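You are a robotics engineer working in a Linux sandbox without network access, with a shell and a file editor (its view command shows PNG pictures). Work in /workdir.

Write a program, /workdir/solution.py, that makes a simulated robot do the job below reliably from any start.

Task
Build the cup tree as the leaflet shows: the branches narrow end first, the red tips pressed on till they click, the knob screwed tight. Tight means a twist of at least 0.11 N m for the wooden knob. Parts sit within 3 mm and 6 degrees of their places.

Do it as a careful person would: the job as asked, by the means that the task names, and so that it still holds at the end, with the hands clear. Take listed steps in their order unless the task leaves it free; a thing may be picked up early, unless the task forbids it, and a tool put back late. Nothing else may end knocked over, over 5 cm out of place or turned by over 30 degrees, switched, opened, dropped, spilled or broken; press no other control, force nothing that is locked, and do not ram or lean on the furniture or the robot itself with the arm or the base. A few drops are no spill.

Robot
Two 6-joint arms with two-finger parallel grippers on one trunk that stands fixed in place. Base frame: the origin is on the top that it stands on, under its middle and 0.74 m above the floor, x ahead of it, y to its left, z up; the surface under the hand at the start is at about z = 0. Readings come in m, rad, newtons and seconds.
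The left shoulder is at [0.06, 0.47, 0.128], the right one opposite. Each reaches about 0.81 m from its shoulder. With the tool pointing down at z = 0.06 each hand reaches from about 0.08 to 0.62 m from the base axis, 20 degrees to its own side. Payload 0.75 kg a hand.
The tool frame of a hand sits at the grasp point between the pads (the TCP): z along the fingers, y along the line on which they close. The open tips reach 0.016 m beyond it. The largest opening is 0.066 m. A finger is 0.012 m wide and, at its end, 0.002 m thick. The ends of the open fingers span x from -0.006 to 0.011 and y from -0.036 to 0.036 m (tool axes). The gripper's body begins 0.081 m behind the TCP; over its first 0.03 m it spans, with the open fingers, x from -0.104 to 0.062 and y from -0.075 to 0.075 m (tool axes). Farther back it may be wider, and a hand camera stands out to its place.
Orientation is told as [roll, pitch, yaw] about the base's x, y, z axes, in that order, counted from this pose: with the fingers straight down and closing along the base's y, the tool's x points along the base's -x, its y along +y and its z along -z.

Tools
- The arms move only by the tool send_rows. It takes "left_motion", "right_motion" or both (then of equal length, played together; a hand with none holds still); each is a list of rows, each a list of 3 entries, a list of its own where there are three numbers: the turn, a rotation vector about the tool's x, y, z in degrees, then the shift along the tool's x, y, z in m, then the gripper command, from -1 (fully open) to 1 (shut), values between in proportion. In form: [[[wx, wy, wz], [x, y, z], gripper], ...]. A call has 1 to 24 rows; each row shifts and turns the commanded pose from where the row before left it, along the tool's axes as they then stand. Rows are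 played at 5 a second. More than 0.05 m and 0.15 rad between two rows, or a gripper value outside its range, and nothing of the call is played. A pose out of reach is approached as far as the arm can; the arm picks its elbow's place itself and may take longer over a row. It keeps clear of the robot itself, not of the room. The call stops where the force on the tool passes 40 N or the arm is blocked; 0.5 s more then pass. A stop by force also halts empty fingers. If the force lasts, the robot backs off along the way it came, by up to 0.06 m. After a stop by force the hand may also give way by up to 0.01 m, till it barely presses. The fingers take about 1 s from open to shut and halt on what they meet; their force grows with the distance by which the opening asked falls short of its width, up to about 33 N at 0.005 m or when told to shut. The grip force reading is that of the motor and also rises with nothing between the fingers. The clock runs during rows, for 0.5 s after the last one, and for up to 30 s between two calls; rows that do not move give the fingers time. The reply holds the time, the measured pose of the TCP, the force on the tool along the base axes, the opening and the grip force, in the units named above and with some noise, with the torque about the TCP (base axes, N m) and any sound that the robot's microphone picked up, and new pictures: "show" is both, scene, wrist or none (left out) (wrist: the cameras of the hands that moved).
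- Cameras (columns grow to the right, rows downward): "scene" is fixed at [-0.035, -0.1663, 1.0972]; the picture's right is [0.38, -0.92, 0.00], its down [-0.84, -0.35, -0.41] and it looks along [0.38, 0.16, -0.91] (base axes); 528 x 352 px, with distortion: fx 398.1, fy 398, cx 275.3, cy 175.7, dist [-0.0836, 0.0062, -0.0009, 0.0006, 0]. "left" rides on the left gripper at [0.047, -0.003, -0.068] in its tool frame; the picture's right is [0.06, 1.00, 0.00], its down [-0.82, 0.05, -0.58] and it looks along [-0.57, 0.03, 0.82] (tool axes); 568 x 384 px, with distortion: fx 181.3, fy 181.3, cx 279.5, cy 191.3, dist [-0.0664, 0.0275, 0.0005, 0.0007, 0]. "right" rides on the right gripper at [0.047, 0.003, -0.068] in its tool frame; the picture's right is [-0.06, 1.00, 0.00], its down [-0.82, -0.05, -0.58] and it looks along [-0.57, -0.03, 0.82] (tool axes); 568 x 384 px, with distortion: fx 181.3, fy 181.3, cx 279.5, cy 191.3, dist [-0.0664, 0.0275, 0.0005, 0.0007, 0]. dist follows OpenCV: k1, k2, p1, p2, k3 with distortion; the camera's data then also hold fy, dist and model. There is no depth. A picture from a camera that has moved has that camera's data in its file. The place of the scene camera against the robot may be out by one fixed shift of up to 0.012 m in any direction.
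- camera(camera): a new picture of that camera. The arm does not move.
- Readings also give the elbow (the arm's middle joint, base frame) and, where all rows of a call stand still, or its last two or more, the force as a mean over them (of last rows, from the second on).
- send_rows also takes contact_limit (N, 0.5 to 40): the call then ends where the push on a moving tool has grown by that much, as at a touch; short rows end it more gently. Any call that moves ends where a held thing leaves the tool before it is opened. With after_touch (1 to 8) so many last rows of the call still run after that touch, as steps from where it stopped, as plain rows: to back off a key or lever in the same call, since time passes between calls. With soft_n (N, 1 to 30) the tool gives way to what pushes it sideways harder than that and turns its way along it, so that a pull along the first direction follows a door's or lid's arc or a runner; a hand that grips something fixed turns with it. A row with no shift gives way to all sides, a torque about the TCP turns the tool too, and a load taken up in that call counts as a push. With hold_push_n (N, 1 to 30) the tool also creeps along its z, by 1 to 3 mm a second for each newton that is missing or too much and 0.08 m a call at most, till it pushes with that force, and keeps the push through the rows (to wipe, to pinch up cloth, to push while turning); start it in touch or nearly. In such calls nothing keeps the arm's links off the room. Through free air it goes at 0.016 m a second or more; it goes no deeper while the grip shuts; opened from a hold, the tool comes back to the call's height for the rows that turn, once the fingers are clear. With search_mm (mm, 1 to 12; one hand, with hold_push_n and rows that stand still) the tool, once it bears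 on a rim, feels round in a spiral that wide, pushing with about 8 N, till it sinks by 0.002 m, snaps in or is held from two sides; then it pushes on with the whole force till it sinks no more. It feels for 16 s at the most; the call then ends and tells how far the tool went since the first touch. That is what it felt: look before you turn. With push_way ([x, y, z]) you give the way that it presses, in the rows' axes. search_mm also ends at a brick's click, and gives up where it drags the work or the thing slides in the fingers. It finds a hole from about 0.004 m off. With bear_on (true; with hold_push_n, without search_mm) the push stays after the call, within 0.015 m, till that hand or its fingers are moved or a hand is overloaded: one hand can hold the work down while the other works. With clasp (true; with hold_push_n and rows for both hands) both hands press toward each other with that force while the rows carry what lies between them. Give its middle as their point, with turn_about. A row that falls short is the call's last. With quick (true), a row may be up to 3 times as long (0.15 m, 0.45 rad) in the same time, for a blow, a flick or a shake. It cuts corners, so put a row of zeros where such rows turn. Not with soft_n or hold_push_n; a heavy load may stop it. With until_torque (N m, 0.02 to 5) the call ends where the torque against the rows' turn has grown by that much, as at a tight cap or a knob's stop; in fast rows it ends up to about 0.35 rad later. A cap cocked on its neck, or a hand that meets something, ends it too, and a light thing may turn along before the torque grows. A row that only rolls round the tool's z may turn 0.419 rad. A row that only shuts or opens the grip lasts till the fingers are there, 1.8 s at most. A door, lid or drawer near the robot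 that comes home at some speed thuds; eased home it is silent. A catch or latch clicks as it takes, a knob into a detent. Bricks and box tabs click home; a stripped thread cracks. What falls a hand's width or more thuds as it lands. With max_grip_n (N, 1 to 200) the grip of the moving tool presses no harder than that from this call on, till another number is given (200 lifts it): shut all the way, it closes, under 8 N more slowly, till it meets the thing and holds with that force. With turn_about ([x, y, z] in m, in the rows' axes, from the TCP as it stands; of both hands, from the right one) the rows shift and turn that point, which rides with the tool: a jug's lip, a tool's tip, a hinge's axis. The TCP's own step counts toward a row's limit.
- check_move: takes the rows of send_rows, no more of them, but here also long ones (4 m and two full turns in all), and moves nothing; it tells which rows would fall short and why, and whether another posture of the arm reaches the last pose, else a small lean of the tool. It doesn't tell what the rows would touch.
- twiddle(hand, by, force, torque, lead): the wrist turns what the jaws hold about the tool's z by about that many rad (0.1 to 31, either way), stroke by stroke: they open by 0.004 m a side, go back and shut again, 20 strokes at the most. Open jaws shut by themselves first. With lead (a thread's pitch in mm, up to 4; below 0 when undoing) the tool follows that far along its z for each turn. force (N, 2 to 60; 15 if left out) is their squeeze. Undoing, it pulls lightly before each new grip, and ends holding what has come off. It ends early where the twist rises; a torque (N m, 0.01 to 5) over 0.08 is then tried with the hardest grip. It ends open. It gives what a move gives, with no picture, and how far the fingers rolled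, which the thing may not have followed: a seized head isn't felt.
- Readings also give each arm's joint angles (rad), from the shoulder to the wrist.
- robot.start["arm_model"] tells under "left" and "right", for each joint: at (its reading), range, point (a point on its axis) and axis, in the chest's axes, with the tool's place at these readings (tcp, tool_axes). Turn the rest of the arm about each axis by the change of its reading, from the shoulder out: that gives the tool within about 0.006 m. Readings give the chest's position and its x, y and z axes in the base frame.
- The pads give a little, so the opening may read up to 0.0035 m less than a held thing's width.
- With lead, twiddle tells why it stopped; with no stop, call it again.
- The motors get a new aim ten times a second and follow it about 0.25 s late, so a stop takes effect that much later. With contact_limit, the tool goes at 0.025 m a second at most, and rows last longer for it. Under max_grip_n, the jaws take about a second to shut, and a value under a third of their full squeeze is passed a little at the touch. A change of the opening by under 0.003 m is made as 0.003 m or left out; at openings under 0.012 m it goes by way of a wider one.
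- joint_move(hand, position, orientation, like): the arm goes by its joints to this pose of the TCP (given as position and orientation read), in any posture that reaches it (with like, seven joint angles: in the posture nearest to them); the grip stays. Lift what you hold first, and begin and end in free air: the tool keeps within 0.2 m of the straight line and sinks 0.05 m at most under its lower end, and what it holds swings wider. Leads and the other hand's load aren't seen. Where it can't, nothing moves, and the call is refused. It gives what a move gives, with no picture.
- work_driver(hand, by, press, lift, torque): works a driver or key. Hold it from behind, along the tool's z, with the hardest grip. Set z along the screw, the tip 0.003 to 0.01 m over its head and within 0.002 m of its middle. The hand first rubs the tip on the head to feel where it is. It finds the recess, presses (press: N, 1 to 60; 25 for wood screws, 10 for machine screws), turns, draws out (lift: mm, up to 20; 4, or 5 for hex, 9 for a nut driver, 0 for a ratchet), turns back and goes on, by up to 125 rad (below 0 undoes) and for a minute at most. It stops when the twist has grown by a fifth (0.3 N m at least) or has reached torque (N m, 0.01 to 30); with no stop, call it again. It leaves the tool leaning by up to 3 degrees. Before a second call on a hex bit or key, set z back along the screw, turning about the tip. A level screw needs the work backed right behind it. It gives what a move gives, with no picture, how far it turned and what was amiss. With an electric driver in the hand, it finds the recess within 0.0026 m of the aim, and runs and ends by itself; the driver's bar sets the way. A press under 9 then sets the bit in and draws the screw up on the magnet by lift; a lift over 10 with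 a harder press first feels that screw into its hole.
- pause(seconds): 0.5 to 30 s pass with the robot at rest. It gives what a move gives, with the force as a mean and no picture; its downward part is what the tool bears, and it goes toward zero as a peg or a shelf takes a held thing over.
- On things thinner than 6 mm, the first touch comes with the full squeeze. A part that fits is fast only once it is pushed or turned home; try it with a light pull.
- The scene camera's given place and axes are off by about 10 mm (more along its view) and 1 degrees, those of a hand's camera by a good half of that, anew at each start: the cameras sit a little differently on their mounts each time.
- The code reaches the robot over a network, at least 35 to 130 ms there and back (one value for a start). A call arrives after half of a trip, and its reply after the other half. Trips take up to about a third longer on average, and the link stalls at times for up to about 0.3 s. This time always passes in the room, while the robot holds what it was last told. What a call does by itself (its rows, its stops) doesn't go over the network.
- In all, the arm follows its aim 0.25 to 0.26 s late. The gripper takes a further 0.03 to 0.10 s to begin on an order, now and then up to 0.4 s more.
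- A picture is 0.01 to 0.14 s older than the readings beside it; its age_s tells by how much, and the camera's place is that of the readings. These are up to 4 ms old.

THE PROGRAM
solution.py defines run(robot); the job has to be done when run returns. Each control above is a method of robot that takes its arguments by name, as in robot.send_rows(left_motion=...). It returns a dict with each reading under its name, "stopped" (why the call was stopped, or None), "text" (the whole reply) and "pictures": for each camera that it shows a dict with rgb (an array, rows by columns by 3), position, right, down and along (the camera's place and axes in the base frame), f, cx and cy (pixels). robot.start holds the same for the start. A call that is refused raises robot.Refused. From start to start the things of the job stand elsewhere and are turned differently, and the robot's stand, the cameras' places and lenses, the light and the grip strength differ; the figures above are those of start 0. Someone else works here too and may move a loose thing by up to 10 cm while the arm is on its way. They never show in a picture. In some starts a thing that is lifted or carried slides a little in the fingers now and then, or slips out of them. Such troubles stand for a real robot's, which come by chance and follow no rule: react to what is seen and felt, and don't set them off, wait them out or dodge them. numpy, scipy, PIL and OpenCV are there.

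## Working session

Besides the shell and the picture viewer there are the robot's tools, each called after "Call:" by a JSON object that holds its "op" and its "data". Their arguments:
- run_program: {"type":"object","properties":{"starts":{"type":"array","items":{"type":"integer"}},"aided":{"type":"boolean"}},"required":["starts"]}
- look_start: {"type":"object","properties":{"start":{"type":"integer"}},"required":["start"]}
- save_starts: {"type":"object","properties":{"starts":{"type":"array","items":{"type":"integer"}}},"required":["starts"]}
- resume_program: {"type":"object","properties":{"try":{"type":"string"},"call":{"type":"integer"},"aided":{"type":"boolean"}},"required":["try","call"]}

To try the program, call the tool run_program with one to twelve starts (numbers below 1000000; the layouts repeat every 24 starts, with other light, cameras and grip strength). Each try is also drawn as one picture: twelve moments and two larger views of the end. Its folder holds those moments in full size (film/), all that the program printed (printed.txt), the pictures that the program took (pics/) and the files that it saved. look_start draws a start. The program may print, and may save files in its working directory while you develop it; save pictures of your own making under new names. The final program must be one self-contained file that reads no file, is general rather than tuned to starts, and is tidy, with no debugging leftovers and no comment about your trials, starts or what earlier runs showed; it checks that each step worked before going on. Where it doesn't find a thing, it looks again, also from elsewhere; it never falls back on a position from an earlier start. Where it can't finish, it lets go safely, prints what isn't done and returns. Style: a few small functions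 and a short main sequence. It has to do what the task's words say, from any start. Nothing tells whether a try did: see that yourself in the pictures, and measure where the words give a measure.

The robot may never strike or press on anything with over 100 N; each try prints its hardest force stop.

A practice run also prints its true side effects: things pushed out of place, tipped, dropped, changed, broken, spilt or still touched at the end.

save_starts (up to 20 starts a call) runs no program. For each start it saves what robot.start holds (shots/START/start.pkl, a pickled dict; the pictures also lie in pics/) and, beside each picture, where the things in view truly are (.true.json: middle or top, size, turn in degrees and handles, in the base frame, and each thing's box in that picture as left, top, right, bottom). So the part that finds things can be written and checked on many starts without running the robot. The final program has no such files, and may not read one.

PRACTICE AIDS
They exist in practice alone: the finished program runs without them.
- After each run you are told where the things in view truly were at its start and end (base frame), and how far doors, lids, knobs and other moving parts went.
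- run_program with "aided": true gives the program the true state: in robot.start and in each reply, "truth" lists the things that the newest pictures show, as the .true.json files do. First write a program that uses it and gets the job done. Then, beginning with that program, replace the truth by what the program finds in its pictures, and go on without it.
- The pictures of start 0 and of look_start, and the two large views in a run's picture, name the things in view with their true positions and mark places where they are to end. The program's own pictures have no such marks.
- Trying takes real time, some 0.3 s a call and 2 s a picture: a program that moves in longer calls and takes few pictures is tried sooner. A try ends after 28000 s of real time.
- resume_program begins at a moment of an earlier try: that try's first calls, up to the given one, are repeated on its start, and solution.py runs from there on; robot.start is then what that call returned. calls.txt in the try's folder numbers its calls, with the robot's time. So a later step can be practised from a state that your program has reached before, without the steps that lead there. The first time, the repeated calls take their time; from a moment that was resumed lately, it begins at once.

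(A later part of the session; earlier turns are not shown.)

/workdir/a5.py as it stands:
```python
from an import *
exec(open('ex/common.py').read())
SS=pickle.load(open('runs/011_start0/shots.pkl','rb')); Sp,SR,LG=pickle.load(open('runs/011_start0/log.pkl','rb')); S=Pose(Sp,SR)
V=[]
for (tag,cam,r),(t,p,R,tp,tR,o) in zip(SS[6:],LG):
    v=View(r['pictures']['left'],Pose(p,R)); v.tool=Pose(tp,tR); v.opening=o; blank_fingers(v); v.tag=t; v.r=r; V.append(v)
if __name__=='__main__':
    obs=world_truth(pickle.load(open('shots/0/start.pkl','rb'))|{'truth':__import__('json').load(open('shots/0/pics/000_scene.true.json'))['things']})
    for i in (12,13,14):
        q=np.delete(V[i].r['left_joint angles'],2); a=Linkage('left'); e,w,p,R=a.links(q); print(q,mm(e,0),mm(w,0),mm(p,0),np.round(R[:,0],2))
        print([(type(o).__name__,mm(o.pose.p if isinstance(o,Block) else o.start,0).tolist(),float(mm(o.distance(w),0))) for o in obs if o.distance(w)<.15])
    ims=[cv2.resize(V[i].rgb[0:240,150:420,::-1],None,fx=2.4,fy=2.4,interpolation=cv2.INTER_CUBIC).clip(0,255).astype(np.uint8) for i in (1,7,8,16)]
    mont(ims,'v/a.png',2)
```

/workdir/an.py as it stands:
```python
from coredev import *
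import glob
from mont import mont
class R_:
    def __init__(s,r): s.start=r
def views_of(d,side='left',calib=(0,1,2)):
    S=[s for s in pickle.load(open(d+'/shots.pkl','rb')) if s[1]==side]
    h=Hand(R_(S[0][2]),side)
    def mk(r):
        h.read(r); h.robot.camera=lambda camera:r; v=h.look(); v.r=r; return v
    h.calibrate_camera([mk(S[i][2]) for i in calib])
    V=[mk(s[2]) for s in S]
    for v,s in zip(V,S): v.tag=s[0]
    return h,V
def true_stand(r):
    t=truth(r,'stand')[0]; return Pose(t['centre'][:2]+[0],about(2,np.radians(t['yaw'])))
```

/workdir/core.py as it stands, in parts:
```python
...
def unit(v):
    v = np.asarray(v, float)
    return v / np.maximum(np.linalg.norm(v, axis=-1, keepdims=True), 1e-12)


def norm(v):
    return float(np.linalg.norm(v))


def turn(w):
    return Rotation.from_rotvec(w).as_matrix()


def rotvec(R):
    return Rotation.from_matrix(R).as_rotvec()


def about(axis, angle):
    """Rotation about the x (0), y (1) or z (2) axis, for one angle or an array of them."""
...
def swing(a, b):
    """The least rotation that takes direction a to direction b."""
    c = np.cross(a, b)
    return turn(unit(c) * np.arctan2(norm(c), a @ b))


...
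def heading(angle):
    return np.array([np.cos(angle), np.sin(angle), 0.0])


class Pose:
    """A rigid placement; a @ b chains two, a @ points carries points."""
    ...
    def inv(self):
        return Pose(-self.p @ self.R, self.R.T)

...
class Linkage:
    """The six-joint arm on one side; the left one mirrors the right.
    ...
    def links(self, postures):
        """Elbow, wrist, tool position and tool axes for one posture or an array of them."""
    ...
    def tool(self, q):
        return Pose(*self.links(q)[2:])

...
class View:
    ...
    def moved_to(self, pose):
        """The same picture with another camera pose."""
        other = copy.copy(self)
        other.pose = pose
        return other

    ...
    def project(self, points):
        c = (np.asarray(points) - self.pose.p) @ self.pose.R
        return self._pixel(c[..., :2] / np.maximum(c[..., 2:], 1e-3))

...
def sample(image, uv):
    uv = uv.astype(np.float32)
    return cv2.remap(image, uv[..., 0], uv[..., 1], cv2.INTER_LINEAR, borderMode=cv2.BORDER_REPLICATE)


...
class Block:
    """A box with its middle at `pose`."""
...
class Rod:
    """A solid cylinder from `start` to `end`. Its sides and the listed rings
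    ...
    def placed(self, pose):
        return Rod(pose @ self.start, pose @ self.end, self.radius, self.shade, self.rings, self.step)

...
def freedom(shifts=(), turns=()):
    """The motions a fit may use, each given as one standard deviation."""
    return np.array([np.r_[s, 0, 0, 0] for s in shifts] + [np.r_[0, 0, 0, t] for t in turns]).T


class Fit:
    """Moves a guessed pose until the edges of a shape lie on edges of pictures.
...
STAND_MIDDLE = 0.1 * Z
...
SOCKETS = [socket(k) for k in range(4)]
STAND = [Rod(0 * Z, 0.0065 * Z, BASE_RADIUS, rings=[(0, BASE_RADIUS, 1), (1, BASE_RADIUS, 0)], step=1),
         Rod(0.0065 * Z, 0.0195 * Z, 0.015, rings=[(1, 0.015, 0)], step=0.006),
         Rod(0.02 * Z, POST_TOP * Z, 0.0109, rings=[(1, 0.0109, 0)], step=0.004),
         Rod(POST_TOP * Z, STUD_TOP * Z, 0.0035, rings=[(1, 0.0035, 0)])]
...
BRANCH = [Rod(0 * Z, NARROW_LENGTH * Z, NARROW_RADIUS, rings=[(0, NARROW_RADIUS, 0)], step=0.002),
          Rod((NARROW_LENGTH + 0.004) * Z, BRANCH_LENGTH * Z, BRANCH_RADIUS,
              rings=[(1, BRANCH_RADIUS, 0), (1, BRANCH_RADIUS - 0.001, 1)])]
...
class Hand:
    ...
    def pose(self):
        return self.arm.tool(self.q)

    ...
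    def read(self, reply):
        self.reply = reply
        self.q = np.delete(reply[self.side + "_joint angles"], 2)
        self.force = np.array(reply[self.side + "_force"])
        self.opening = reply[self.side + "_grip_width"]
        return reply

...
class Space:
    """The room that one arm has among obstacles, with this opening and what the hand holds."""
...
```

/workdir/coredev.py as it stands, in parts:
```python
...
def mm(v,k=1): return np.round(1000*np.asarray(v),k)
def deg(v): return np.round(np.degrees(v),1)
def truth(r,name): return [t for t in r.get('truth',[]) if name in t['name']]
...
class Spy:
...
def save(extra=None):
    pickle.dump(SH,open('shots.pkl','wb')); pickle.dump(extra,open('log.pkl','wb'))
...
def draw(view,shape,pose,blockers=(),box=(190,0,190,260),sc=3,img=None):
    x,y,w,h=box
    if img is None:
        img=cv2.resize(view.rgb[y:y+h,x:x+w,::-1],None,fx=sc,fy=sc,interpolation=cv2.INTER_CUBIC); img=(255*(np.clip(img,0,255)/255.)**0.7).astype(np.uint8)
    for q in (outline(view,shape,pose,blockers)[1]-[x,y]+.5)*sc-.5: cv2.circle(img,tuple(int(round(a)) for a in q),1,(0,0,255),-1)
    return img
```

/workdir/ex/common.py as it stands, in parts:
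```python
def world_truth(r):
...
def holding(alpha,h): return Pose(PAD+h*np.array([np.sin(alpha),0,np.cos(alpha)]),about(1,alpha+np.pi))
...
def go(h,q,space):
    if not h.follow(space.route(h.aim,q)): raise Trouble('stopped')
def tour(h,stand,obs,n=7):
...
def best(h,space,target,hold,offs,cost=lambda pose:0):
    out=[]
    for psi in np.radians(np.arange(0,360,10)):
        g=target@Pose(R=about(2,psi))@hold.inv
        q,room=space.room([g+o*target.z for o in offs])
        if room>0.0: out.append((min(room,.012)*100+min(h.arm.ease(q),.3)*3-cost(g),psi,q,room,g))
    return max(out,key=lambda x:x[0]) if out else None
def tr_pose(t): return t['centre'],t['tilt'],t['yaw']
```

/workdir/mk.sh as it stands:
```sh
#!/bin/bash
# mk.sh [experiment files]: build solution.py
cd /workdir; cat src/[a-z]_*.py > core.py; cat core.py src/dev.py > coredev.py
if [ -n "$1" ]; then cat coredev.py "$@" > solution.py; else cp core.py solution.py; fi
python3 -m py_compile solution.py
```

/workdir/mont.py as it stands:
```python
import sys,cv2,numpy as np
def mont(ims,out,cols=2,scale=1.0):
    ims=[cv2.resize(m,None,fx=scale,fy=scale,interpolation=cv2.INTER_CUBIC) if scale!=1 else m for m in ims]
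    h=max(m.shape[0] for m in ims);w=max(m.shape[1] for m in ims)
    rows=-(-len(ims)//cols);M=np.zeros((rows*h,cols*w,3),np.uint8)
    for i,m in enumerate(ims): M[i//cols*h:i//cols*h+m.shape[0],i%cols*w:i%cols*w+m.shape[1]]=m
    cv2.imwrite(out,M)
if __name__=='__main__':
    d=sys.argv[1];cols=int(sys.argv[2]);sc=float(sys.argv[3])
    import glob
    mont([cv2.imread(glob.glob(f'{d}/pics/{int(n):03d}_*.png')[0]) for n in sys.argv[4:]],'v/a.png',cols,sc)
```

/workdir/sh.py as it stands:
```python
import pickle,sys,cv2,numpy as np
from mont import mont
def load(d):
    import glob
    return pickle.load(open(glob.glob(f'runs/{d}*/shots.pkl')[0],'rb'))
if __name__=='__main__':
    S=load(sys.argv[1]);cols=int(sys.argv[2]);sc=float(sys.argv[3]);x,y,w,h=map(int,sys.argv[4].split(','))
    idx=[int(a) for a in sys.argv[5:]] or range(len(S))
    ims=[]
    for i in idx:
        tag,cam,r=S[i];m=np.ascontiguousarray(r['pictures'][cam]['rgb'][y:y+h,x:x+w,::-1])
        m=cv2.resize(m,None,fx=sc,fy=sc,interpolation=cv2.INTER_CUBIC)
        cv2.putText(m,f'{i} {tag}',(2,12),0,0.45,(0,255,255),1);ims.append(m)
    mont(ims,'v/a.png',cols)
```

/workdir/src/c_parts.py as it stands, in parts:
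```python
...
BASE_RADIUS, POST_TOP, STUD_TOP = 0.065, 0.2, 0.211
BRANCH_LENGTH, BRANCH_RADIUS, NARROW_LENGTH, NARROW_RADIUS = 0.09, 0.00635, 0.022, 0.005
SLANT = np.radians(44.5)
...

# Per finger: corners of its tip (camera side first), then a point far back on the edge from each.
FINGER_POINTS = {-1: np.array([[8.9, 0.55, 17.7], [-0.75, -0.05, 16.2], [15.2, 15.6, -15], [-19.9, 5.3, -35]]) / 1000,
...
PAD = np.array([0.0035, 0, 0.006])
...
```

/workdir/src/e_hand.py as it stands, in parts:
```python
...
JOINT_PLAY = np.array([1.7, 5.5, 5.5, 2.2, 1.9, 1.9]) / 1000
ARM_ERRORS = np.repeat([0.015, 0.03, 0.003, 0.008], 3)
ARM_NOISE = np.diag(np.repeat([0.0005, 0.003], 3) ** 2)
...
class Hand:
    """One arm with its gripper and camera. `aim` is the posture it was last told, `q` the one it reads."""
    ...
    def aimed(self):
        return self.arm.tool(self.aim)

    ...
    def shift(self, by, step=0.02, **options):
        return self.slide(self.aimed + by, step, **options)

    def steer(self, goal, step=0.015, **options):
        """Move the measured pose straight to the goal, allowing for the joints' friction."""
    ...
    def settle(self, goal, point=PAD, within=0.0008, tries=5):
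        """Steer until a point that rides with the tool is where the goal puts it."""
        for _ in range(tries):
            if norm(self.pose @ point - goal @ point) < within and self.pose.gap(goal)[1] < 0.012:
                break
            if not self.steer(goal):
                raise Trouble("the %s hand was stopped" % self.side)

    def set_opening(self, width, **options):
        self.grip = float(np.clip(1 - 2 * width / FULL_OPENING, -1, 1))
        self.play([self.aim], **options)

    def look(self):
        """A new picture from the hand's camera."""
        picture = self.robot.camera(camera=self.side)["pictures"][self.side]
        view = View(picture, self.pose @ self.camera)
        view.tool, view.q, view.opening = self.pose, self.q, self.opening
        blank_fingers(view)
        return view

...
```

View /workdir/v/a.png

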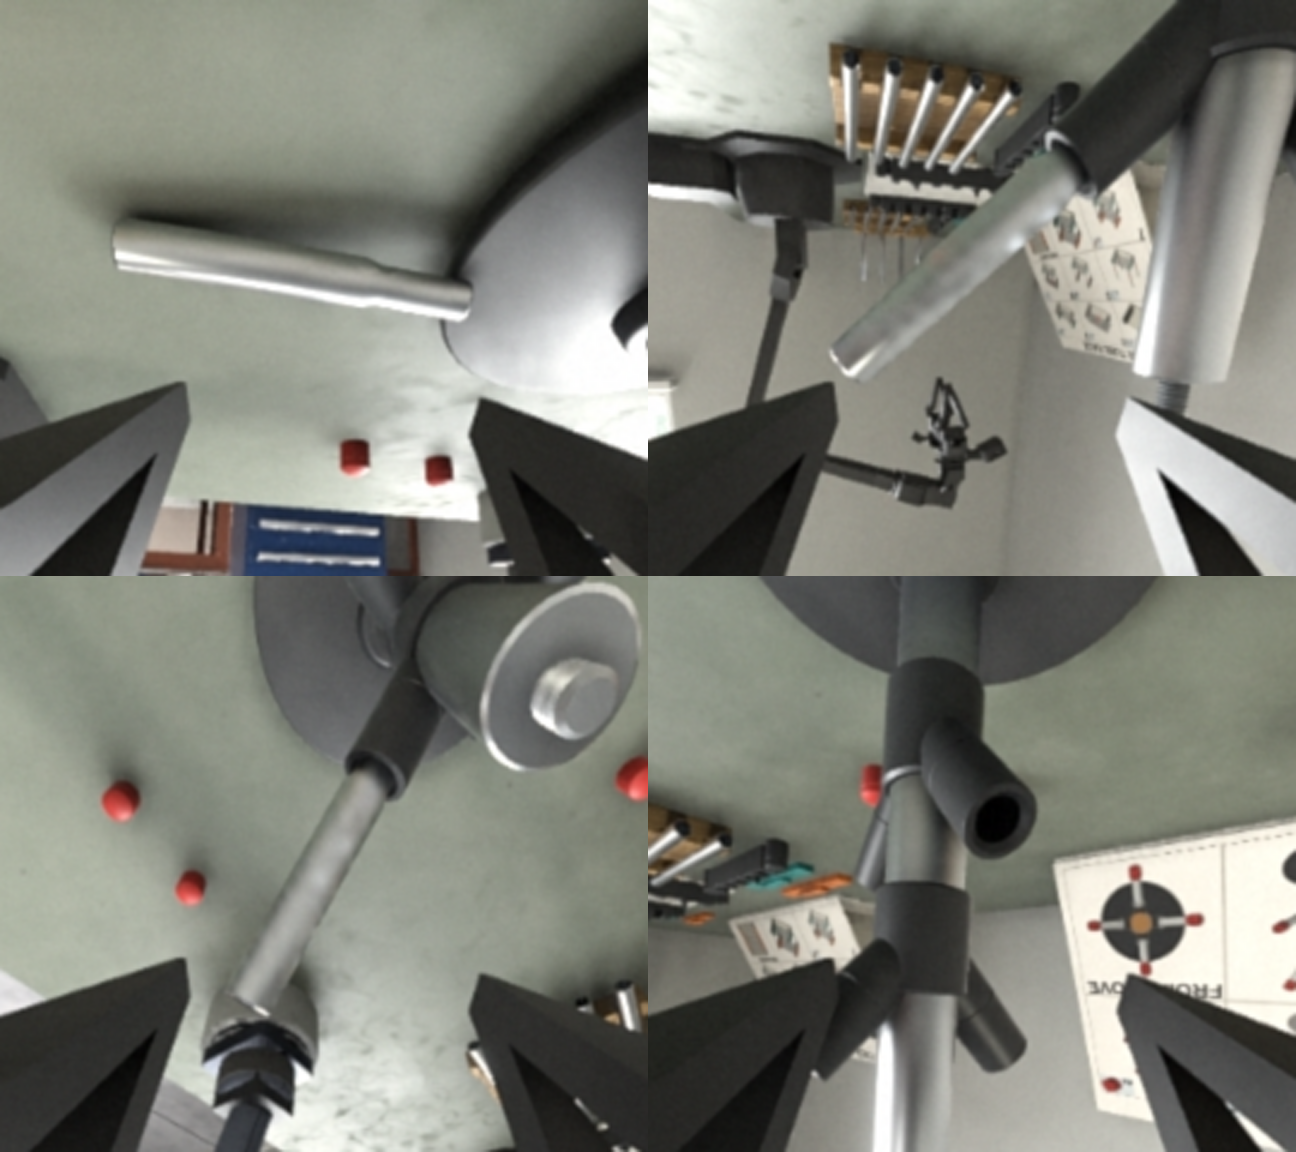

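```bash
cd /workdir && cat > a6.py <<'EOF'
from a5 import *
def rect(v,P,zs,half=.012,n=97):
    # image resampled in the plane through the axis facing the camera
    e=P.inv@v.pose.p; side=unit(np.cross(Z,e)); xs=np.linspace(-half,half,n)
    pts=zs[:,None,None]*Z+xs[None,:,None]*side
    return sample(v.rgb,v.project(P@pts))
def fitstand(v,extra=()):
    f=Fit([(v,STAND,extra)],S,S@STAND_MIDDLE,freedom(.002*np.eye(3),.008*np.eye(3)),search=(10,4)); return f
ims=[]
b=S@SOCKETS[1]@Pose(-.022*Z)
for i in (4,6,7,8):
    f=fitstand(V[i],placed(BRANCH,b)); bb=f.pose@SOCKETS[1]@Pose(-.022*Z)
    print(i,f.match,mm(f.pose.p-S.p)); V[i]=V[i].moved_to(S@f.pose.inv@V[i].pose)
f=Fit([(V[i],BRANCH[1:],placed(STAND,S)) for i in (4,6,7,8)],b,b@(.011*Z),freedom(.001*np.eye(3),[.03*b.R[:,0],.03*b.R[:,1]]))
print(f.match,mm((S@SOCKETS[1]).inv@f.pose.p),mm((S@SOCKETS[1]).inv@(f.pose@(.09*Z))))
zs=np.arange(-.005,.096,.000125)
for i in (6,7,8): ims.append(rect(V[i],f.pose,zs,.01,161))
c=np.array([.197,.273,.01]); a=heading(np.radians(100))+[0,0,-.087]; P=Pose(c-.045*unit(a),swing(Z,unit(a)))
for i in (0,1,2,3):
    f=Fit([(V[i],BRANCH,())],P,c,freedom([.003*X,.003*Y,.001*Z],[.01*X,.01*Y,.03*Z]),search=(14,5)); print(f.match,mm(f.pose@(.045*Z)-c))
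    ims.append(rect(V[i],f.pose,zs,.01,161))
out=[]
for m in ims:
    m=m[...,::-1].clip(0,255).astype(np.uint8).copy()
    for z in range(0,95,10): cv2.line(m,(0,(z+5)*8),(12,(z+5)*8),(0,255,255)); 
    for x in (-6,-5,5,6):
        for z in range(0,95,10): cv2.line(m,(80+8*x,(z+5)*8-3),(80+8*x,(z+5)*8+3),(0,0,255))
    out.append(m)
cv2.imwrite('v/a.png',np.hstack(out))
# widths
for m in ims:
    g=np.linalg.norm(np.gradient(cv2.blur(m,(1,24)),axis=1),axis=2); w=[]
    for z in (5,10,15,20,24,28,32,40,50,60,70,80,86,88):
        r=g[(z+5)*8]; l=20+np.argmax(r[20:48]); rr=113+np.argmax(r[113:141]); w.append((rr-l)/8)
    print(np.round(w,1))
EOF
python3 a6.py
```

```text
4 0.7259914402677357 [-0.8  0.2  0.7]
6 0.6813479890284352 [-0.   0.4  2.8]
7 0.7176263871614127 [-2.1  2.7  0.6]
8 0.6505922040991216 [-0.9  0.7  1. ]
0.6442263607846713 [ -0.2   0.6 -21.5] [-2.2  0.4 68.4]
0.779419774753052 [0.6 3.9 1. ]
0.7315583669989942 [-3.5  3.9  0.7]
0.7091508858925868 [ 0.1  5.9 -0.2]
0.7353845582162417 [-2.2  1.6 -0.5]
[15.  11.6 14.2 11.4 13.5 11.1 12.4 11.8 11.8 12.1 12.6 12.6 12.8 12.6]
[15.  15.  13.2 12.5 13.  12.9 13.  12.4 12.6 12.6 12.4 12.1 11.9 12. ]
[15.  15.  13.2 14.6 14.8 12.5 12.5 12.5 12.5 12.6 10.5 10.5 10.4 10.5]
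[ 8.8  9.2  9.2  9.1  9.6 10.4 10.4 10.1 10.4 10.5 12.9 12.9 12.9 12.9]
[ 9.4 10.5 10.4 10.2 10.5 12.5 12.5 10.1  9.8  8.2 10.4 12.4 12.2 10.1]
[10.2 10.5  9.4  9.2 10.5  9.9 10.2 10.2 10.5 10.2 10.2 12.8 11.9 12. ]
[ 8.9  9.2  9.1  9.4 12.4 12.6 12.6 10.  10.9 10.9 11.2 12.6 12.5 12.2]
```

View /workdir/v/a.png

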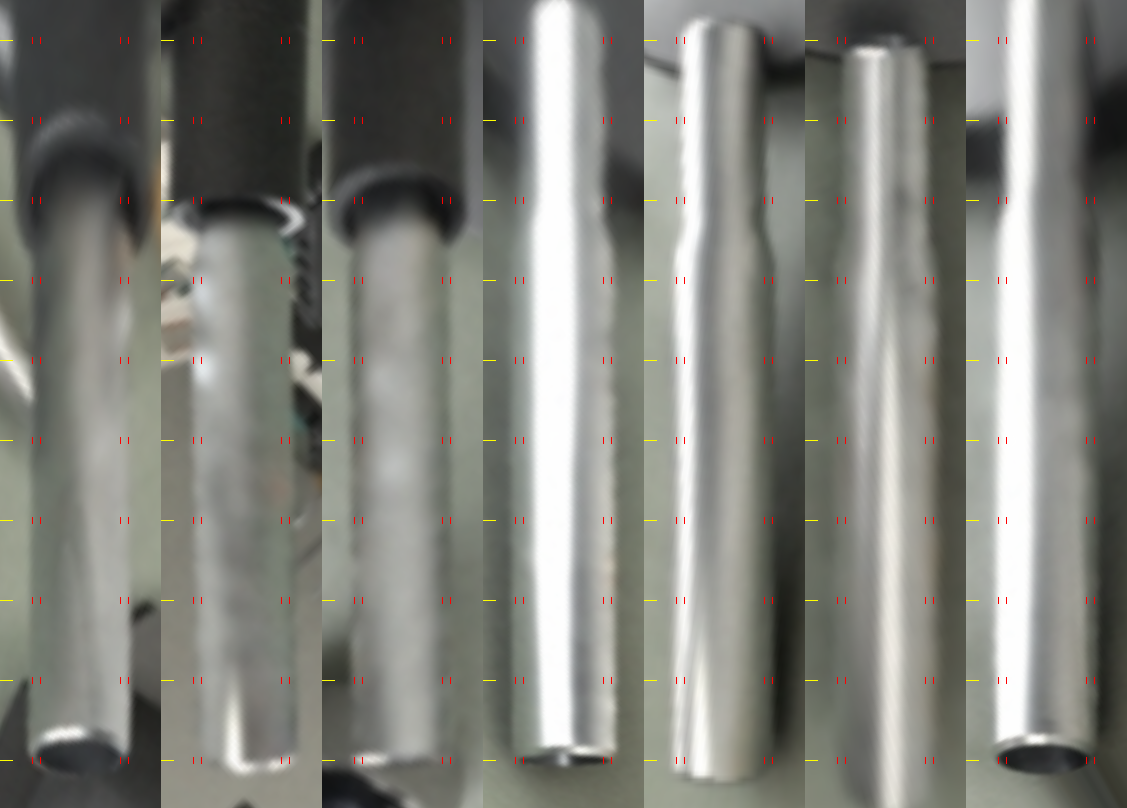

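```bash
cd /workdir && cat > a7.py <<'EOF'
from a5 import *
def rect(v,P,zs,half,n):
    e=P.inv@v.pose.p; side=unit(np.cross(Z,e)); xs=np.linspace(-half,half,n)
    return sample(v.rgb,v.project(P@(zs[:,None,None]*Z+xs[None,:,None]*side)))
def stack(profile,top=True):
    rods=[]
    for (z0,r0),(z1,r1) in zip(profile,profile[1:]):
        rods.append(Rod(z0*Z,z1*Z,min(r0,r1),rings=[(0,r0,0),(1,r1,0)],step=.0015))
    return rods
CAP=stack([(0,.0088),(.015,.0088),(.019,.0055)])
KN=stack([(0,.011),(.013,.011),(.018,.017),(.029,.017),(.035,.011)])
ims=[]
for idx,sh,c,box in (((9,10,11),CAP,[.368,.09,0],70),((12,13,14),KN,[.386,.262,0],100)):
    for i in idx:
        f=Fit([(V[i],sh,())],Pose(c),c,freedom([.003*X,.003*Y,.001*Z]),search=(14,5)); print(f.match,mm(f.pose.p-c))
        u=V[i].project(f.pose@(sh[-1].end/2)).astype(int)
        ims.append(draw(V[i],sh,f.pose,box=(u[0]-box//2,u[1]-box//2,box,box),sc=420/box))
mont(ims,'v/a.png',3)
EOF
python3 a7.py
```

```text
0.6085151568960562 [0.4 5.3 3. ]
0.6773338562365869 [1.7 5.7 2.4]
0.6394406022910372 [-0.1  5.7  1.8]
0.546414309591989 [0.2 5.7 0.9]
0.5350531853217414 [-1.4  5.2  1.4]
0.5367193572549304 [-0.2  5.4  1.5]
```

View /workdir/v/a.png

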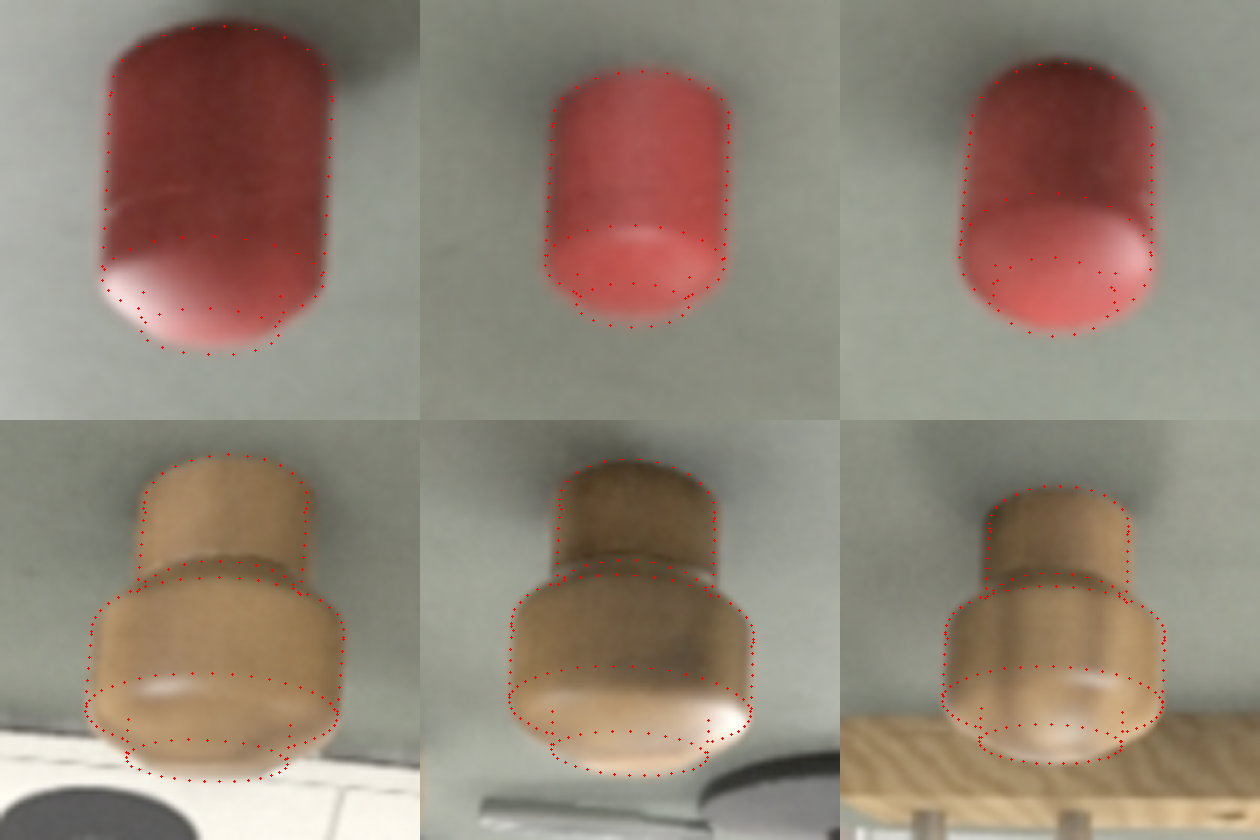

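```bash
cd /workdir && cat > a8.py <<'EOF'
from a5 import *
D=pickle.load(open('v/cal.pkl','rb'))
# add run 011 : tour + closeups that show the stand
h,W=views_of('runs/011_start0'); d=[]
S0=Pose([.225,.171,0],about(2,np.radians(104)))
for v in W:
    v.pose=v.tool@h.camera
    f=Fit([(v,STAND,())],S0,S0@[0,0,.1],freedom(0.008*np.eye(3),0.03*np.eye(3)),search=(30,12,5))
    f=Fit([(v,STAND,())],f.pose,f.pose@[0,0,.1],freedom(0.004*np.eye(3),0.02*np.eye(3)),search=(5,))
    if f.match>.6 and f.count>300: d.append((v.q,v.tool.inv@f.pose,f.spread,f.match))
print(len(d)); D.append((S0,d))
PIV=np.array([0,0,.1]); arm=Linkage('left'); nom=Linkage('left')
def grav(q):
    # horizontal lever of a mass near the gripper about each joint
    out=[]; e,w,p,R=nom.links(q); m=lambda q:(lambda e,w,p,R:(0.6*(w+0.45*(p-w))+0.25*w+0.35*e)[2])(*nom.links(q))
    return np.array([-(m(q+1e-4*np.eye(6)[i])-m(q))/1e-4 for i in range(6)])
G=[[grav(x[0]) for x in d] for S,d in D]
sig=np.r_[.02,.02,.02,.03,.03,.03,.003,.003,.003,.01,.01,.01]
def res(x,use,raw=False):
    c=x[:6]*.2*use; out=[];pr=[x[:6]]
    for k,(S0,d) in enumerate(D):
        y=x[6+15*k:21+15*k]; b=y[6:12]*sig[6:]; arm.bias=Pose(b[:3],turn(b[3:])); pr.append(y)
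        st=Pose(S0.p+[y[12]*.05,y[13]*.05,0],S0.R@about(2,y[14]*.3))
        for (q,seen,sp,m),g in zip(d,G[k]):
            arm.offsets=y[:6]*sig[:6]+c*g
            s=arm.tool(q)@seen; e=np.r_[s@PIV-st@PIV,rotvec(s.R@st.R.T)]
            out.append(e if raw else np.linalg.solve(np.linalg.cholesky(sp+np.diag([.0005]*3+[.003]*3)**2),e))
    return np.array(out) if raw else np.r_[np.concatenate(out),np.concatenate(pr)]
for use in ([0]*6,[0,1,0,0,0,0],[0,1,1,0,0,0],[0,1,1,1,1,0]):
    use=np.array(use); r=least_squares(res,np.zeros(6+15*len(D)),args=(use,),loss='soft_l1',f_scale=2,max_nfev=6)
    print(use,round(r.cost),np.round(r.x[:6]*.2*use,3),mm(np.sqrt((res(r.x,use,True)**2).mean(0)),2))
    print(mm(r.x[6:].reshape(-1,15)[:,:12]*sig,0))
print(np.round(np.mean(G[0],0),3),np.round(np.std(np.vstack(G),0),3))
EOF
python3 a8.py
```

```text
15
[0 0 0 0 0 0] 2279 [0. 0. 0. 0. 0. 0.] [ 2.76  1.94  2.99 26.19 16.42 10.99]
[[-0.  0.  1. -6.  2.  0. -0. -0. -0.  0. -0. -0.]
 [ 0. -0. -1.  0. -6.  0.  0.  0.  0. -0.  0. -0.]
 [ 1. -1. -1.  6. -1.  0.  0.  0. -0. -0.  0. -0.]
 [-0.  0. -0. -2. -1.  0. -0.  0.  0. -0. -0. -0.]
 [-0.  1.  1. -7.  2.  1.  0. -0.  0.  0.  0. -0.]]
[0 1 0 0 0 0] 2277 [ 0.    -0.002  0.    -0.     0.    -0.   ] [ 2.76  1.94  3.03 26.08 16.39 10.99]
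[[-0.  0.  1. -6.  2.  0. -0. -0. -0.  0. -0. -0.]
 [ 0. -0. -1.  0. -6.  0.  0.  0.  0. -0.  0. -0.]
 [ 1. -1. -1.  6. -1.  0.  0.  0. -0. -0.  0. -0.]
 [-0.  0.  0. -2. -1.  0. -0.  0.  0. -0. -0. -0.]
 [-0.  1.  1. -7.  2.  1.  0. -0.  0.  0.  0. -0.]]
[0 1 1 0 0 0] 2427 [ 0.     0.002 -0.006 -0.    -0.     0.   ] [ 2.86  2.3   3.02 26.98 16.77 11.09]
[[-0.  0.  1. -5.  2.  0. -0. -0.  0.  0. -0. -0.]
 [ 0. -0. -1.  0. -4.  0.  0.  0.  0. -0.  0. -0.]
 [ 1. -1. -1.  5. -1.  0. -0.  0. -0. -0. -0. -0.]
 [-0.  0.  0. -2. -0.  0. -0.  0.  0. -0. -0. -0.]
 [-0.  1.  1. -6.  2.  1.  0. -0.  0.  0.  0. -0.]]
[0 1 1 1 1 0] 2426 [ 0.     0.002 -0.006  0.004 -0.002  0.   ] [ 2.86  2.3   3.02 26.96 16.77 11.08]
[[-0.  0.  1. -5.  2.  0. -0. -0.  0.  0. -0. -0.]
 [ 0. -0. -1.  0. -4.  0.  0.  0.  0. -0.  0. -0.]
 [ 1. -1. -1.  5. -1.  0. -0.  0. -0. -0. -0. -0.]
 [-0.  0.  0. -2. -0.  0. -0.  0.  0. -0. -0. -0.]
 [-0.  1.  1. -6.  2.  1.  0. -0.  0.  0.  0. -0.]]
[ 0.     0.294  0.252 -0.006 -0.     0.   ] [0.    0.109 0.017 0.013 0.013 0.   ]
```

```bash
cd /workdir && python3 - <<'EOF'
s=open('a8.py').read()
i=s.index('for use in')
s=s[:i]+'''
x=np.zeros(6+15*len(D)); one=np.ones(6)
for it in range(2):
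    r0=res(x,one); J=np.stack([(res(x+1e-3*e,one)-r0)/1e-3 for e in np.eye(len(x))],1)
    if it==0: x=x-np.linalg.lstsq(J,r0)[0]
for use in ([0]*6,[0,1,0,0,0,0],[0,1,1,0,0,0],[0,1,1,1,1,0]):
    free=np.r_[np.array(use)>0,np.ones(len(x)-6,bool)]; r=r0-J@x; w=np.ones(len(r))
    for it in range(6):
        y=np.zeros(len(x)); y[free]=-np.linalg.lstsq(J[:,free]*w[:,None],r*w)[0]; e=r+J@y; w=(1+(e/2)**2)**-.25
    print(use,round((w*w*e*e).sum()),np.round(y[:6]*.2,3),mm(np.sqrt((res(y,one,True)**2).mean(0)),2))
    print(mm(y[6:].reshape(-1,15)[:,:12]*sig,0))
'''
open('a8.py','w').write(s)
EOF
python3 a8.py
```

```text
15
[0, 0, 0, 0, 0, 0] 503 [0. 0. 0. 0. 0. 0.] [0.98 0.7  0.82 4.81 4.97 8.66]
[[  0.   2.  -2. -33.  13.  15.  -2.   0.  -0.  -0.   2.  -2.]
 [  1.   5.  -2.   2. -40.  22.  -1.   0.   0.   0.   1.  -2.]
 [ -2.   1.  -3.  48. -15.  10.  -2.   0.  -0.   3.   9.  -1.]
 [  3.   2.  -0. -10.  -7.  23.  -2.  -0.   0.  -5.   1.  -2.]
 [  1.   3.  -1. -34.  15.  15.  -2.  -0.  -1.  -2.   5.  -2.]]
[0, 1, 0, 0, 0, 0] 500 [ 0.    -0.005  0.     0.     0.     0.   ] [1.   0.7  0.82 4.69 5.   8.65]
[[  0.   5.  -4. -33.  14.  15.  -2.   0.  -0.  -0.   2.  -2.]
 [  1.   8.  -3.   2. -40.  22.  -1.   0.   0.   0.   1.  -2.]
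 [ -2.   4.  -4.  48. -15.   9.  -2.   0.  -0.   3.   8.  -1.]
 [  3.   5.  -2. -10.  -6.  23.  -2.  -0.   0.  -5.   1.  -2.]
 [  1.   6.  -3. -34.  15.  15.  -2.  -0.  -1.  -3.   5.  -2.]]
[0, 1, 1, 0, 0, 0] 500 [ 0.    -0.005  0.006  0.     0.     0.   ] [1.   0.7  0.82 4.69 5.   8.67]
[[  0.   5.  -6. -33.  14.  15.  -2.   0.  -0.  -0.   2.  -2.]
 [  1.   8.  -5.   2. -40.  22.  -1.   0.   0.   0.   1.  -2.]
 [ -2.   4.  -6.  48. -15.   9.  -2.   0.  -0.   3.   8.  -1.]
 [  3.   5.  -4. -10.  -6.  23.  -2.  -0.   0.  -5.   1.  -2.]
 [  2.   6.  -4. -34.  15.  15.  -2.  -0.  -1.  -3.   5.  -2.]]
[0, 1, 1, 1, 1, 0] 484 [ 0.    -0.002 -0.019  0.102  0.11   0.   ] [1.   0.71 0.83 4.33 4.5  8.66]
[[  0.   3.  -2. -33.  19.  16.  -2.   0.   1.  -0.   1.  -2.]
 [  1.   5.  -1.   2. -36.  22.  -1.   0.   2.   0.   1.  -2.]
 [ -1.   0.   1.  48. -13.  10.  -2.   0.   1.   3.   8.  -1.]
 [  3.   2.   1. -10.  -3.  24.  -2.  -0.   1.  -5.   1.  -2.]
 [  2.   3.   3. -33.  16.  14.  -2.  -0.  -1.  -2.   3.  -1.]]
```

```bash
cd /workdir && python3 - <<'EOF'
s=open('src/c_parts.py').read()
s=s.replace("0.09, 0.00635, 0.022, 0.005","0.09, 0.0062, 0.022, 0.0051")
s=s.replace('''# Per finger''','''# The frames of a tip and of the knob sit in their open ends, with z towards their tops.
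TIP = [Rod(0 * Z, 0.015 * Z, 0.009, rings=[(0, 0.009, 0), (1, 0.009, 0)], step=0.0012),
       Rod(0.015 * Z, 0.019 * Z, 0.004, rings=[(1, 0.004, 0)], step=1)]
KNOB = [Rod(0 * Z, 0.013 * Z, 0.0115, rings=[(0, 0.0115, 0)], step=0.002),
        Rod(0.018 * Z, 0.03 * Z, 0.017, rings=[(0, 0.017, 0), (1, 0.017, 0)], step=0.002),
        Rod(0.03 * Z, 0.035 * Z, 0.011, rings=[(1, 0.011, 0)], step=1)]

# Per finger''')
open('src/c_parts.py','w').write(s)
s=open('src/e_hand.py').read()
s=s.replace("np.repeat([0.015, 0.03, 0.003, 0.008], 3)","np.repeat([0.006, 0.035, 0.002, 0.006], 3)")
open('src/e_hand.py','w').write(s)
EOF
cat > ex/e5.py <<'EOF'
import json
def run(robot):
    robot=Spy(robot); L=Hand(robot,'left'); r0={'truth':json.load(open('/workdir/shots/0/pics/000_scene.true.json'))['things']}
    obs=world_truth(r0); L.shift(.04*Z); L.set_opening(.066); alpha=np.radians(20)
    S=Pose([.225,.171,0],about(2,np.radians(104))); shape=STAND+placed(BRANCH,SOCKETS[1]@Pose(-.022*Z))[1:]
    rest=placed(BRANCH,Pose([.362,.376,.006]))+placed(BRANCH,Pose([.406,.387,.006]))+[Block(Pose([.197,.273,.01]),[.04,.1,.02])]
    S=tour(L,S,obs+rest+placed(shape,S),5)
    show=lambda:print([(t['name'][:5],)+tr_pose(t) for t in robot.truth if t['centre'][2]>.1 and 'leaf' not in t['name']])
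    st=lambda w:print('  ',w,mm(M.inv@(L.pose@hold.p)),mm(M.inv@(L.aimed@hold.p)),np.round((L.force-f0)@M.R,1),L.opening)
    C=truth(r0,'red tip'); k=1
    try:
        robot.tag=f'cap{k}'; c=Pose(C[k]['centre'][:2]+[0]); ob=[o for o in obs if not(isinstance(o,Rod) and norm(o.start-c.p)<.005)]
        hold=holding(alpha,.017); L.set_opening(.035); sp=Space(L.arm,ob+rest+placed(shape,S),.035)
        r=best(L,sp,c,hold,[.05,.02,.005]); g=r[4]; go(L,r[2][0],sp)
        for up in (.04,.015):
            L.settle(g+up*Z,within=.002); v=L.look()
            f=Fit([(v,TIP,())],c,c.p,freedom([.005*X,.005*Y,.001*Z]),search=(16,5)); print('  cap',round(f.match,2),f.count,mm(f.pose.p-c.p)); d=(f.pose.p-c.p)*[1,1,0]; g=g+d; c=c+d
        L.steer(g); L.settle(g); L.look(); L.set_opening(0); print('  grip',L.opening); hold=L.pose.inv@c; L.look(); L.shift(.05*Z); V=[L.look()]
        f=Fit([(v.moved_to(L.camera),TIP,()) for v in V],hold,PAD,freedom([.0015*X,.001*Y,.0015*Z],[.006*X,.02*Y,.006*Z]),search=(10,4)); print('hold',f.match,f.count,mm(f.pose.p-hold.p),deg(rotvec(f.pose.R@hold.R.T))); hold=f.pose
        E=S@SOCKETS[k]@Pose(.068*Z); sp=Space(L.arm,ob+rest+placed(shape,S),.018)
        r=best(L,sp,E,hold,[.03,.01],lambda g:-g.R[:,0]@E.R[:,0]); roll=Pose(R=about(2,r[1])); go(L,r[2][0],sp)
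        for gap in (.03,.015,.006):
            L.settle(E@roll@Pose(gap*Z)@hold.inv,hold.p); v=L.look()
            f=Fit([(v,shape,placed(TIP,L.pose@hold))],S,S@STAND_MIDDLE,freedom([.003*X,.003*Y,.0015*Z],[.008*X,.008*Y,.02*Z])); S=f.pose; b=S@SOCKETS[k]@Pose(-.022*Z)
            f2=Fit([(v,BRANCH[1:],placed(TIP,L.pose@hold))],b,b@(.011*Z),freedom([.0005*X,.0005*Y,.0005*Z,.001*b.z],[.03*b.R[:,0],.03*b.R[:,1]])); E=f2.pose@Pose(.09*Z)
            print(' gap',gap,round(f.match,2),round(f2.match,2),f2.count,'end',mm(b.inv@E.p),mm(np.sqrt(np.diag(f2.spread))[:3]))
        M=E; L.settle(M@roll@Pose(.003*Z)@hold.inv,hold.p,.0005); f0=L.force; print('calls',robot.n)
        for n in range(16):
            if n<4: ok=L.steer(M@roll@Pose((.001-.002*n)*Z)@hold.inv)
            else: ok=L.shift(-.002*M.z)
            st(n)
            if n in(3,8,12): L.look(); show()
            if not ok or ((L.force-f0)@M.R)[2]>25 or 'click' in L.reply['text']: break
        L.look(); show(); L.steer(L.pose); L.set_opening(.03); L.shift(-.03*L.pose.z); L.look(); show()
    finally: save()
EOF
./mk.sh ex/common.py ex/common2.py ex/e5.py
```

```text
(no output)
```

Call:
{"op": "resume_program", "data": {"try": "009_start0", "call": 105, "aided": true}}

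```text
start 0: the program ran to its end; ended at 172 s after 64 calls; force stops 0; side effects: none; picture: runs/012_start0/film.png
truly, at the start (base frame, m): cup tree stand middle [0.225, 0.172, 0.106], turned 104.0 degrees; steel branch middle [0.273, 0.353, 0.051], turned -75.0 degrees; steel branch middle [0.317, 0.364, 0.051], turned -75.0 degrees; steel branch middle [0.362, 0.376, 0.051], turned -75.0 degrees; steel branch middle [0.406, 0.387, 0.051], turned -75.0 degrees; red tip cap middle [0.368, 0.09, 0.01], turned -108.0 degrees; red tip cap middle [0.308, 0.031, 0.01], turned 145.0 degrees; red tip cap middle [0.056, 0.196, 0.01], turned -175.0 degrees; red tip cap middle [0.048, 0.132, 0.01], turned -134.0 degrees; wooden knob middle [0.386, 0.262, 0.018], turned 137.0 degrees; wooden branch holder middle [0.34, 0.37, 0.012], turned 15.0 degrees; white rack base middle [0.275, -0.5, 0.02], turned -90.0 degrees; leaflet middle [0.584, 0.253, 0.133], turned -90.0 degrees; leaflet middle [0.579, -0.5, 0.133], turned -90.0 degrees; long bright tube middle [0.272, -0.23, 0.022], turned -90.0 degrees; teal locking strip middle [0.382, -0.265, 0.007], turned 0.0 degrees
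truly, at the end (base frame, m): cup tree stand middle [0.225, 0.171, 0.106], turned 104.0 degrees; steel branch middle [0.197, 0.273, 0.01], turned 10.0 degrees; steel branch middle [0.177, 0.159, 0.171], turned 117.0 degrees; steel branch middle [0.362, 0.376, 0.051], turned -75.0 degrees; steel branch middle [0.406, 0.387, 0.051], turned -75.0 degrees; red tip cap middle [0.368, 0.09, 0.01], turned -108.0 degrees; red tip cap middle [0.146, 0.151, 0.201], turned -63.0 degrees; red tip cap middle [0.056, 0.196, 0.01], turned -175.0 degrees; red tip cap middle [0.048, 0.132, 0.01], turned -134.0 degrees; wooden knob middle [0.386, 0.262, 0.018], turned 137.0 degrees; white rack base middle [0.275, -0.5, 0.02], turned -90.0 degrees; wooden branch holder middle [0.34, 0.37, 0.012], turned 15.0 degrees; leaflet middle [0.579, -0.5, 0.133], turned -90.0 degrees; long bright tube middle [0.272, -0.23, 0.022], turned -90.0 degrees; teal locking strip middle [0.382, -0.265, 0.007], turned 0.0 degrees; black side rail middle [0.33, -0.24, 0.017], turned 0.0 degrees
tour [0.66 0.75 0.75 0.71 0.7 ] [  0.    3.   -4.6 -35.4  18.6  21.8] [-2.4 -0.2 -0.1] [1.8 4.1 0. ]
  cap 0.67 78 [3.7 6.1 0.3]
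  cap 0.71 78 [1.  0.1 0.7]
  grip 0.0166
hold 0.6530910014789711 46 [ 0.1 -4.1 -1.4] [ 0.1 -0.3 -0.1]
 gap 0.03 0.63 0.78 73 end [-4.5 -0.1 90. ] [0.7 0.3 0.7]
 gap 0.015 0.65 0.76 60 end [-3.7 -0.4 90.7] [0.7 0.3 0.8]
 gap 0.006 0.65 0.77 44 end [-3.  -0.1 90.8] [0.8 0.3 0.8]
calls 40
   0 [-0.2  1.1  2.3] [-3.4  1.5 -5.3] [ 1.  -0.   2.5] 0.0166
   1 [ 0.5 -1.1 -1.4] [-3.2  0.5 -8.6] [ 0.2 -3.3  2.3] 0.0166
   2 [-0.3  0.1 -2.5] [ -4.8   2.  -10.1] [-0.3 -1.4  2.7] 0.0166
   3 [-0.7  0.6 -5.2] [ -1.7   2.5 -10.5] [-2.4 -6.7  2.9] 0.0166
[('cup t', [0.225, 0.171, 0.106], 0, 104.0), ('steel', [0.177, 0.16, 0.171], 47, 117.0), ('red t', [0.142, 0.151, 0.205], 48, -66.0)]
   4 [-1.1  0.3 -7.2] [ -1.7   2.5 -12.5] [-1.8 -6.7  2.3] 0.0166
   5 [-0.9  0.8 -9.5] [ -1.7   2.5 -14.5] [-1.5 -6.9  2.5] 0.0166
   6 [ -1.5   0.5 -10.7] [ -1.7   2.5 -16.5] [-1.2 -8.9  3.9] 0.0166
   7 [ -1.6   0.2 -10.8] [ -1.7   2.5 -18.5] [-0.6 -7.6  5.7] 0.0166
   8 [ -2.    0.3 -11.2] [ -1.7   2.5 -20.5] [-0.4 -7.8  7.7] 0.0166
[('cup t', [0.225, 0.171, 0.106], 0, 104.0), ('steel', [0.177, 0.159, 0.171], 48, 117.0), ('red t', [0.145, 0.152, 0.2], 47, -66.0)]
   9 [ -1.9  -0.6 -10.7] [ -1.7   2.5 -22.5] [ 0.4 -5.7  8.3] 0.0166
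   10 [ -2.    0.2 -11.2] [ -1.7   2.5 -24.5] [ 0.7 -6.  10.8] 0.0166
   11 [ -1.9  -0.8 -11.2] [ -1.7   2.5 -26.5] [ 1.2 -4.8 13.5] 0.0166
   12 [ -1.7  -0.9 -11. ] [ -1.7   2.5 -28.5] [ 2.2 -3.9 14.7] 0.0166
[('cup t', [0.225, 0.171, 0.106], 0, 104.0), ('steel', [0.177, 0.159, 0.17], 48, 117.0), ('red t', [0.145, 0.151, 0.199], 47, -67.0)]
   13 [ -2.   -1.1 -11.2] [ -1.7   2.5 -30.5] [ 3.1 -4.2 15.9] 0.0166
   14 [ -2.3  -1.4 -11.4] [ -1.7   2.5 -32.5] [ 3.2 -2.5 17.5] 0.0166
   15 [ -2.6  -1.3 -11.6] [ -1.7   2.5 -34.5] [ 4.3 -3.7 18. ] 0.0166
[('cup t', [0.225, 0.171, 0.106], 0, 104.0), ('steel', [0.177, 0.159, 0.17], 48, 117.0), ('red t', [0.145, 0.151, 0.199], 48, -67.0)]
[('cup t', [0.225, 0.171, 0.106], 0, 104.0), ('steel', [0.177, 0.159, 0.171], 47, 117.0), ('red t', [0.146, 0.151, 0.201], 47, -63.0)]
```

```bash
cd /workdir && python3 sh.py 012 5 1.7 205,90,150,190 $(seq 5 17); cat runs/012_start0/calls.txt | tail -32 | tr '\n' ';'
```

```text
138 151.4 s send_rows;139 152.2 s send_rows;140 152.3 s camera;141 153.2 s send_rows;142 154.0 s send_rows;143 154.8 s send_rows;144 155.5 s send_rows;145 156.3 s send_rows;146 157.1 s send_rows;147 157.8 s send_rows;148 158.6 s send_rows;149 159.3 s send_rows;150 159.4 s camera;151 160.2 s send_rows;152 160.9 s send_rows;153 161.7 s send_rows;154 162.5 s send_rows;155 163.2 s send_rows;156 163.3 s camera;157 164.1 s send_rows;158 164.8 s send_rows;159 165.6 s send_rows;160 166.3 s send_rows;161 166.4 s camera;162 167.2 s send_rows;163 167.9 s send_rows;164 168.7 s send_rows;165 168.8 s camera;166 169.5 s send_rows;167 171.3 s send_rows;168 172.3 s send_rows;169 172.3 s camera;
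```

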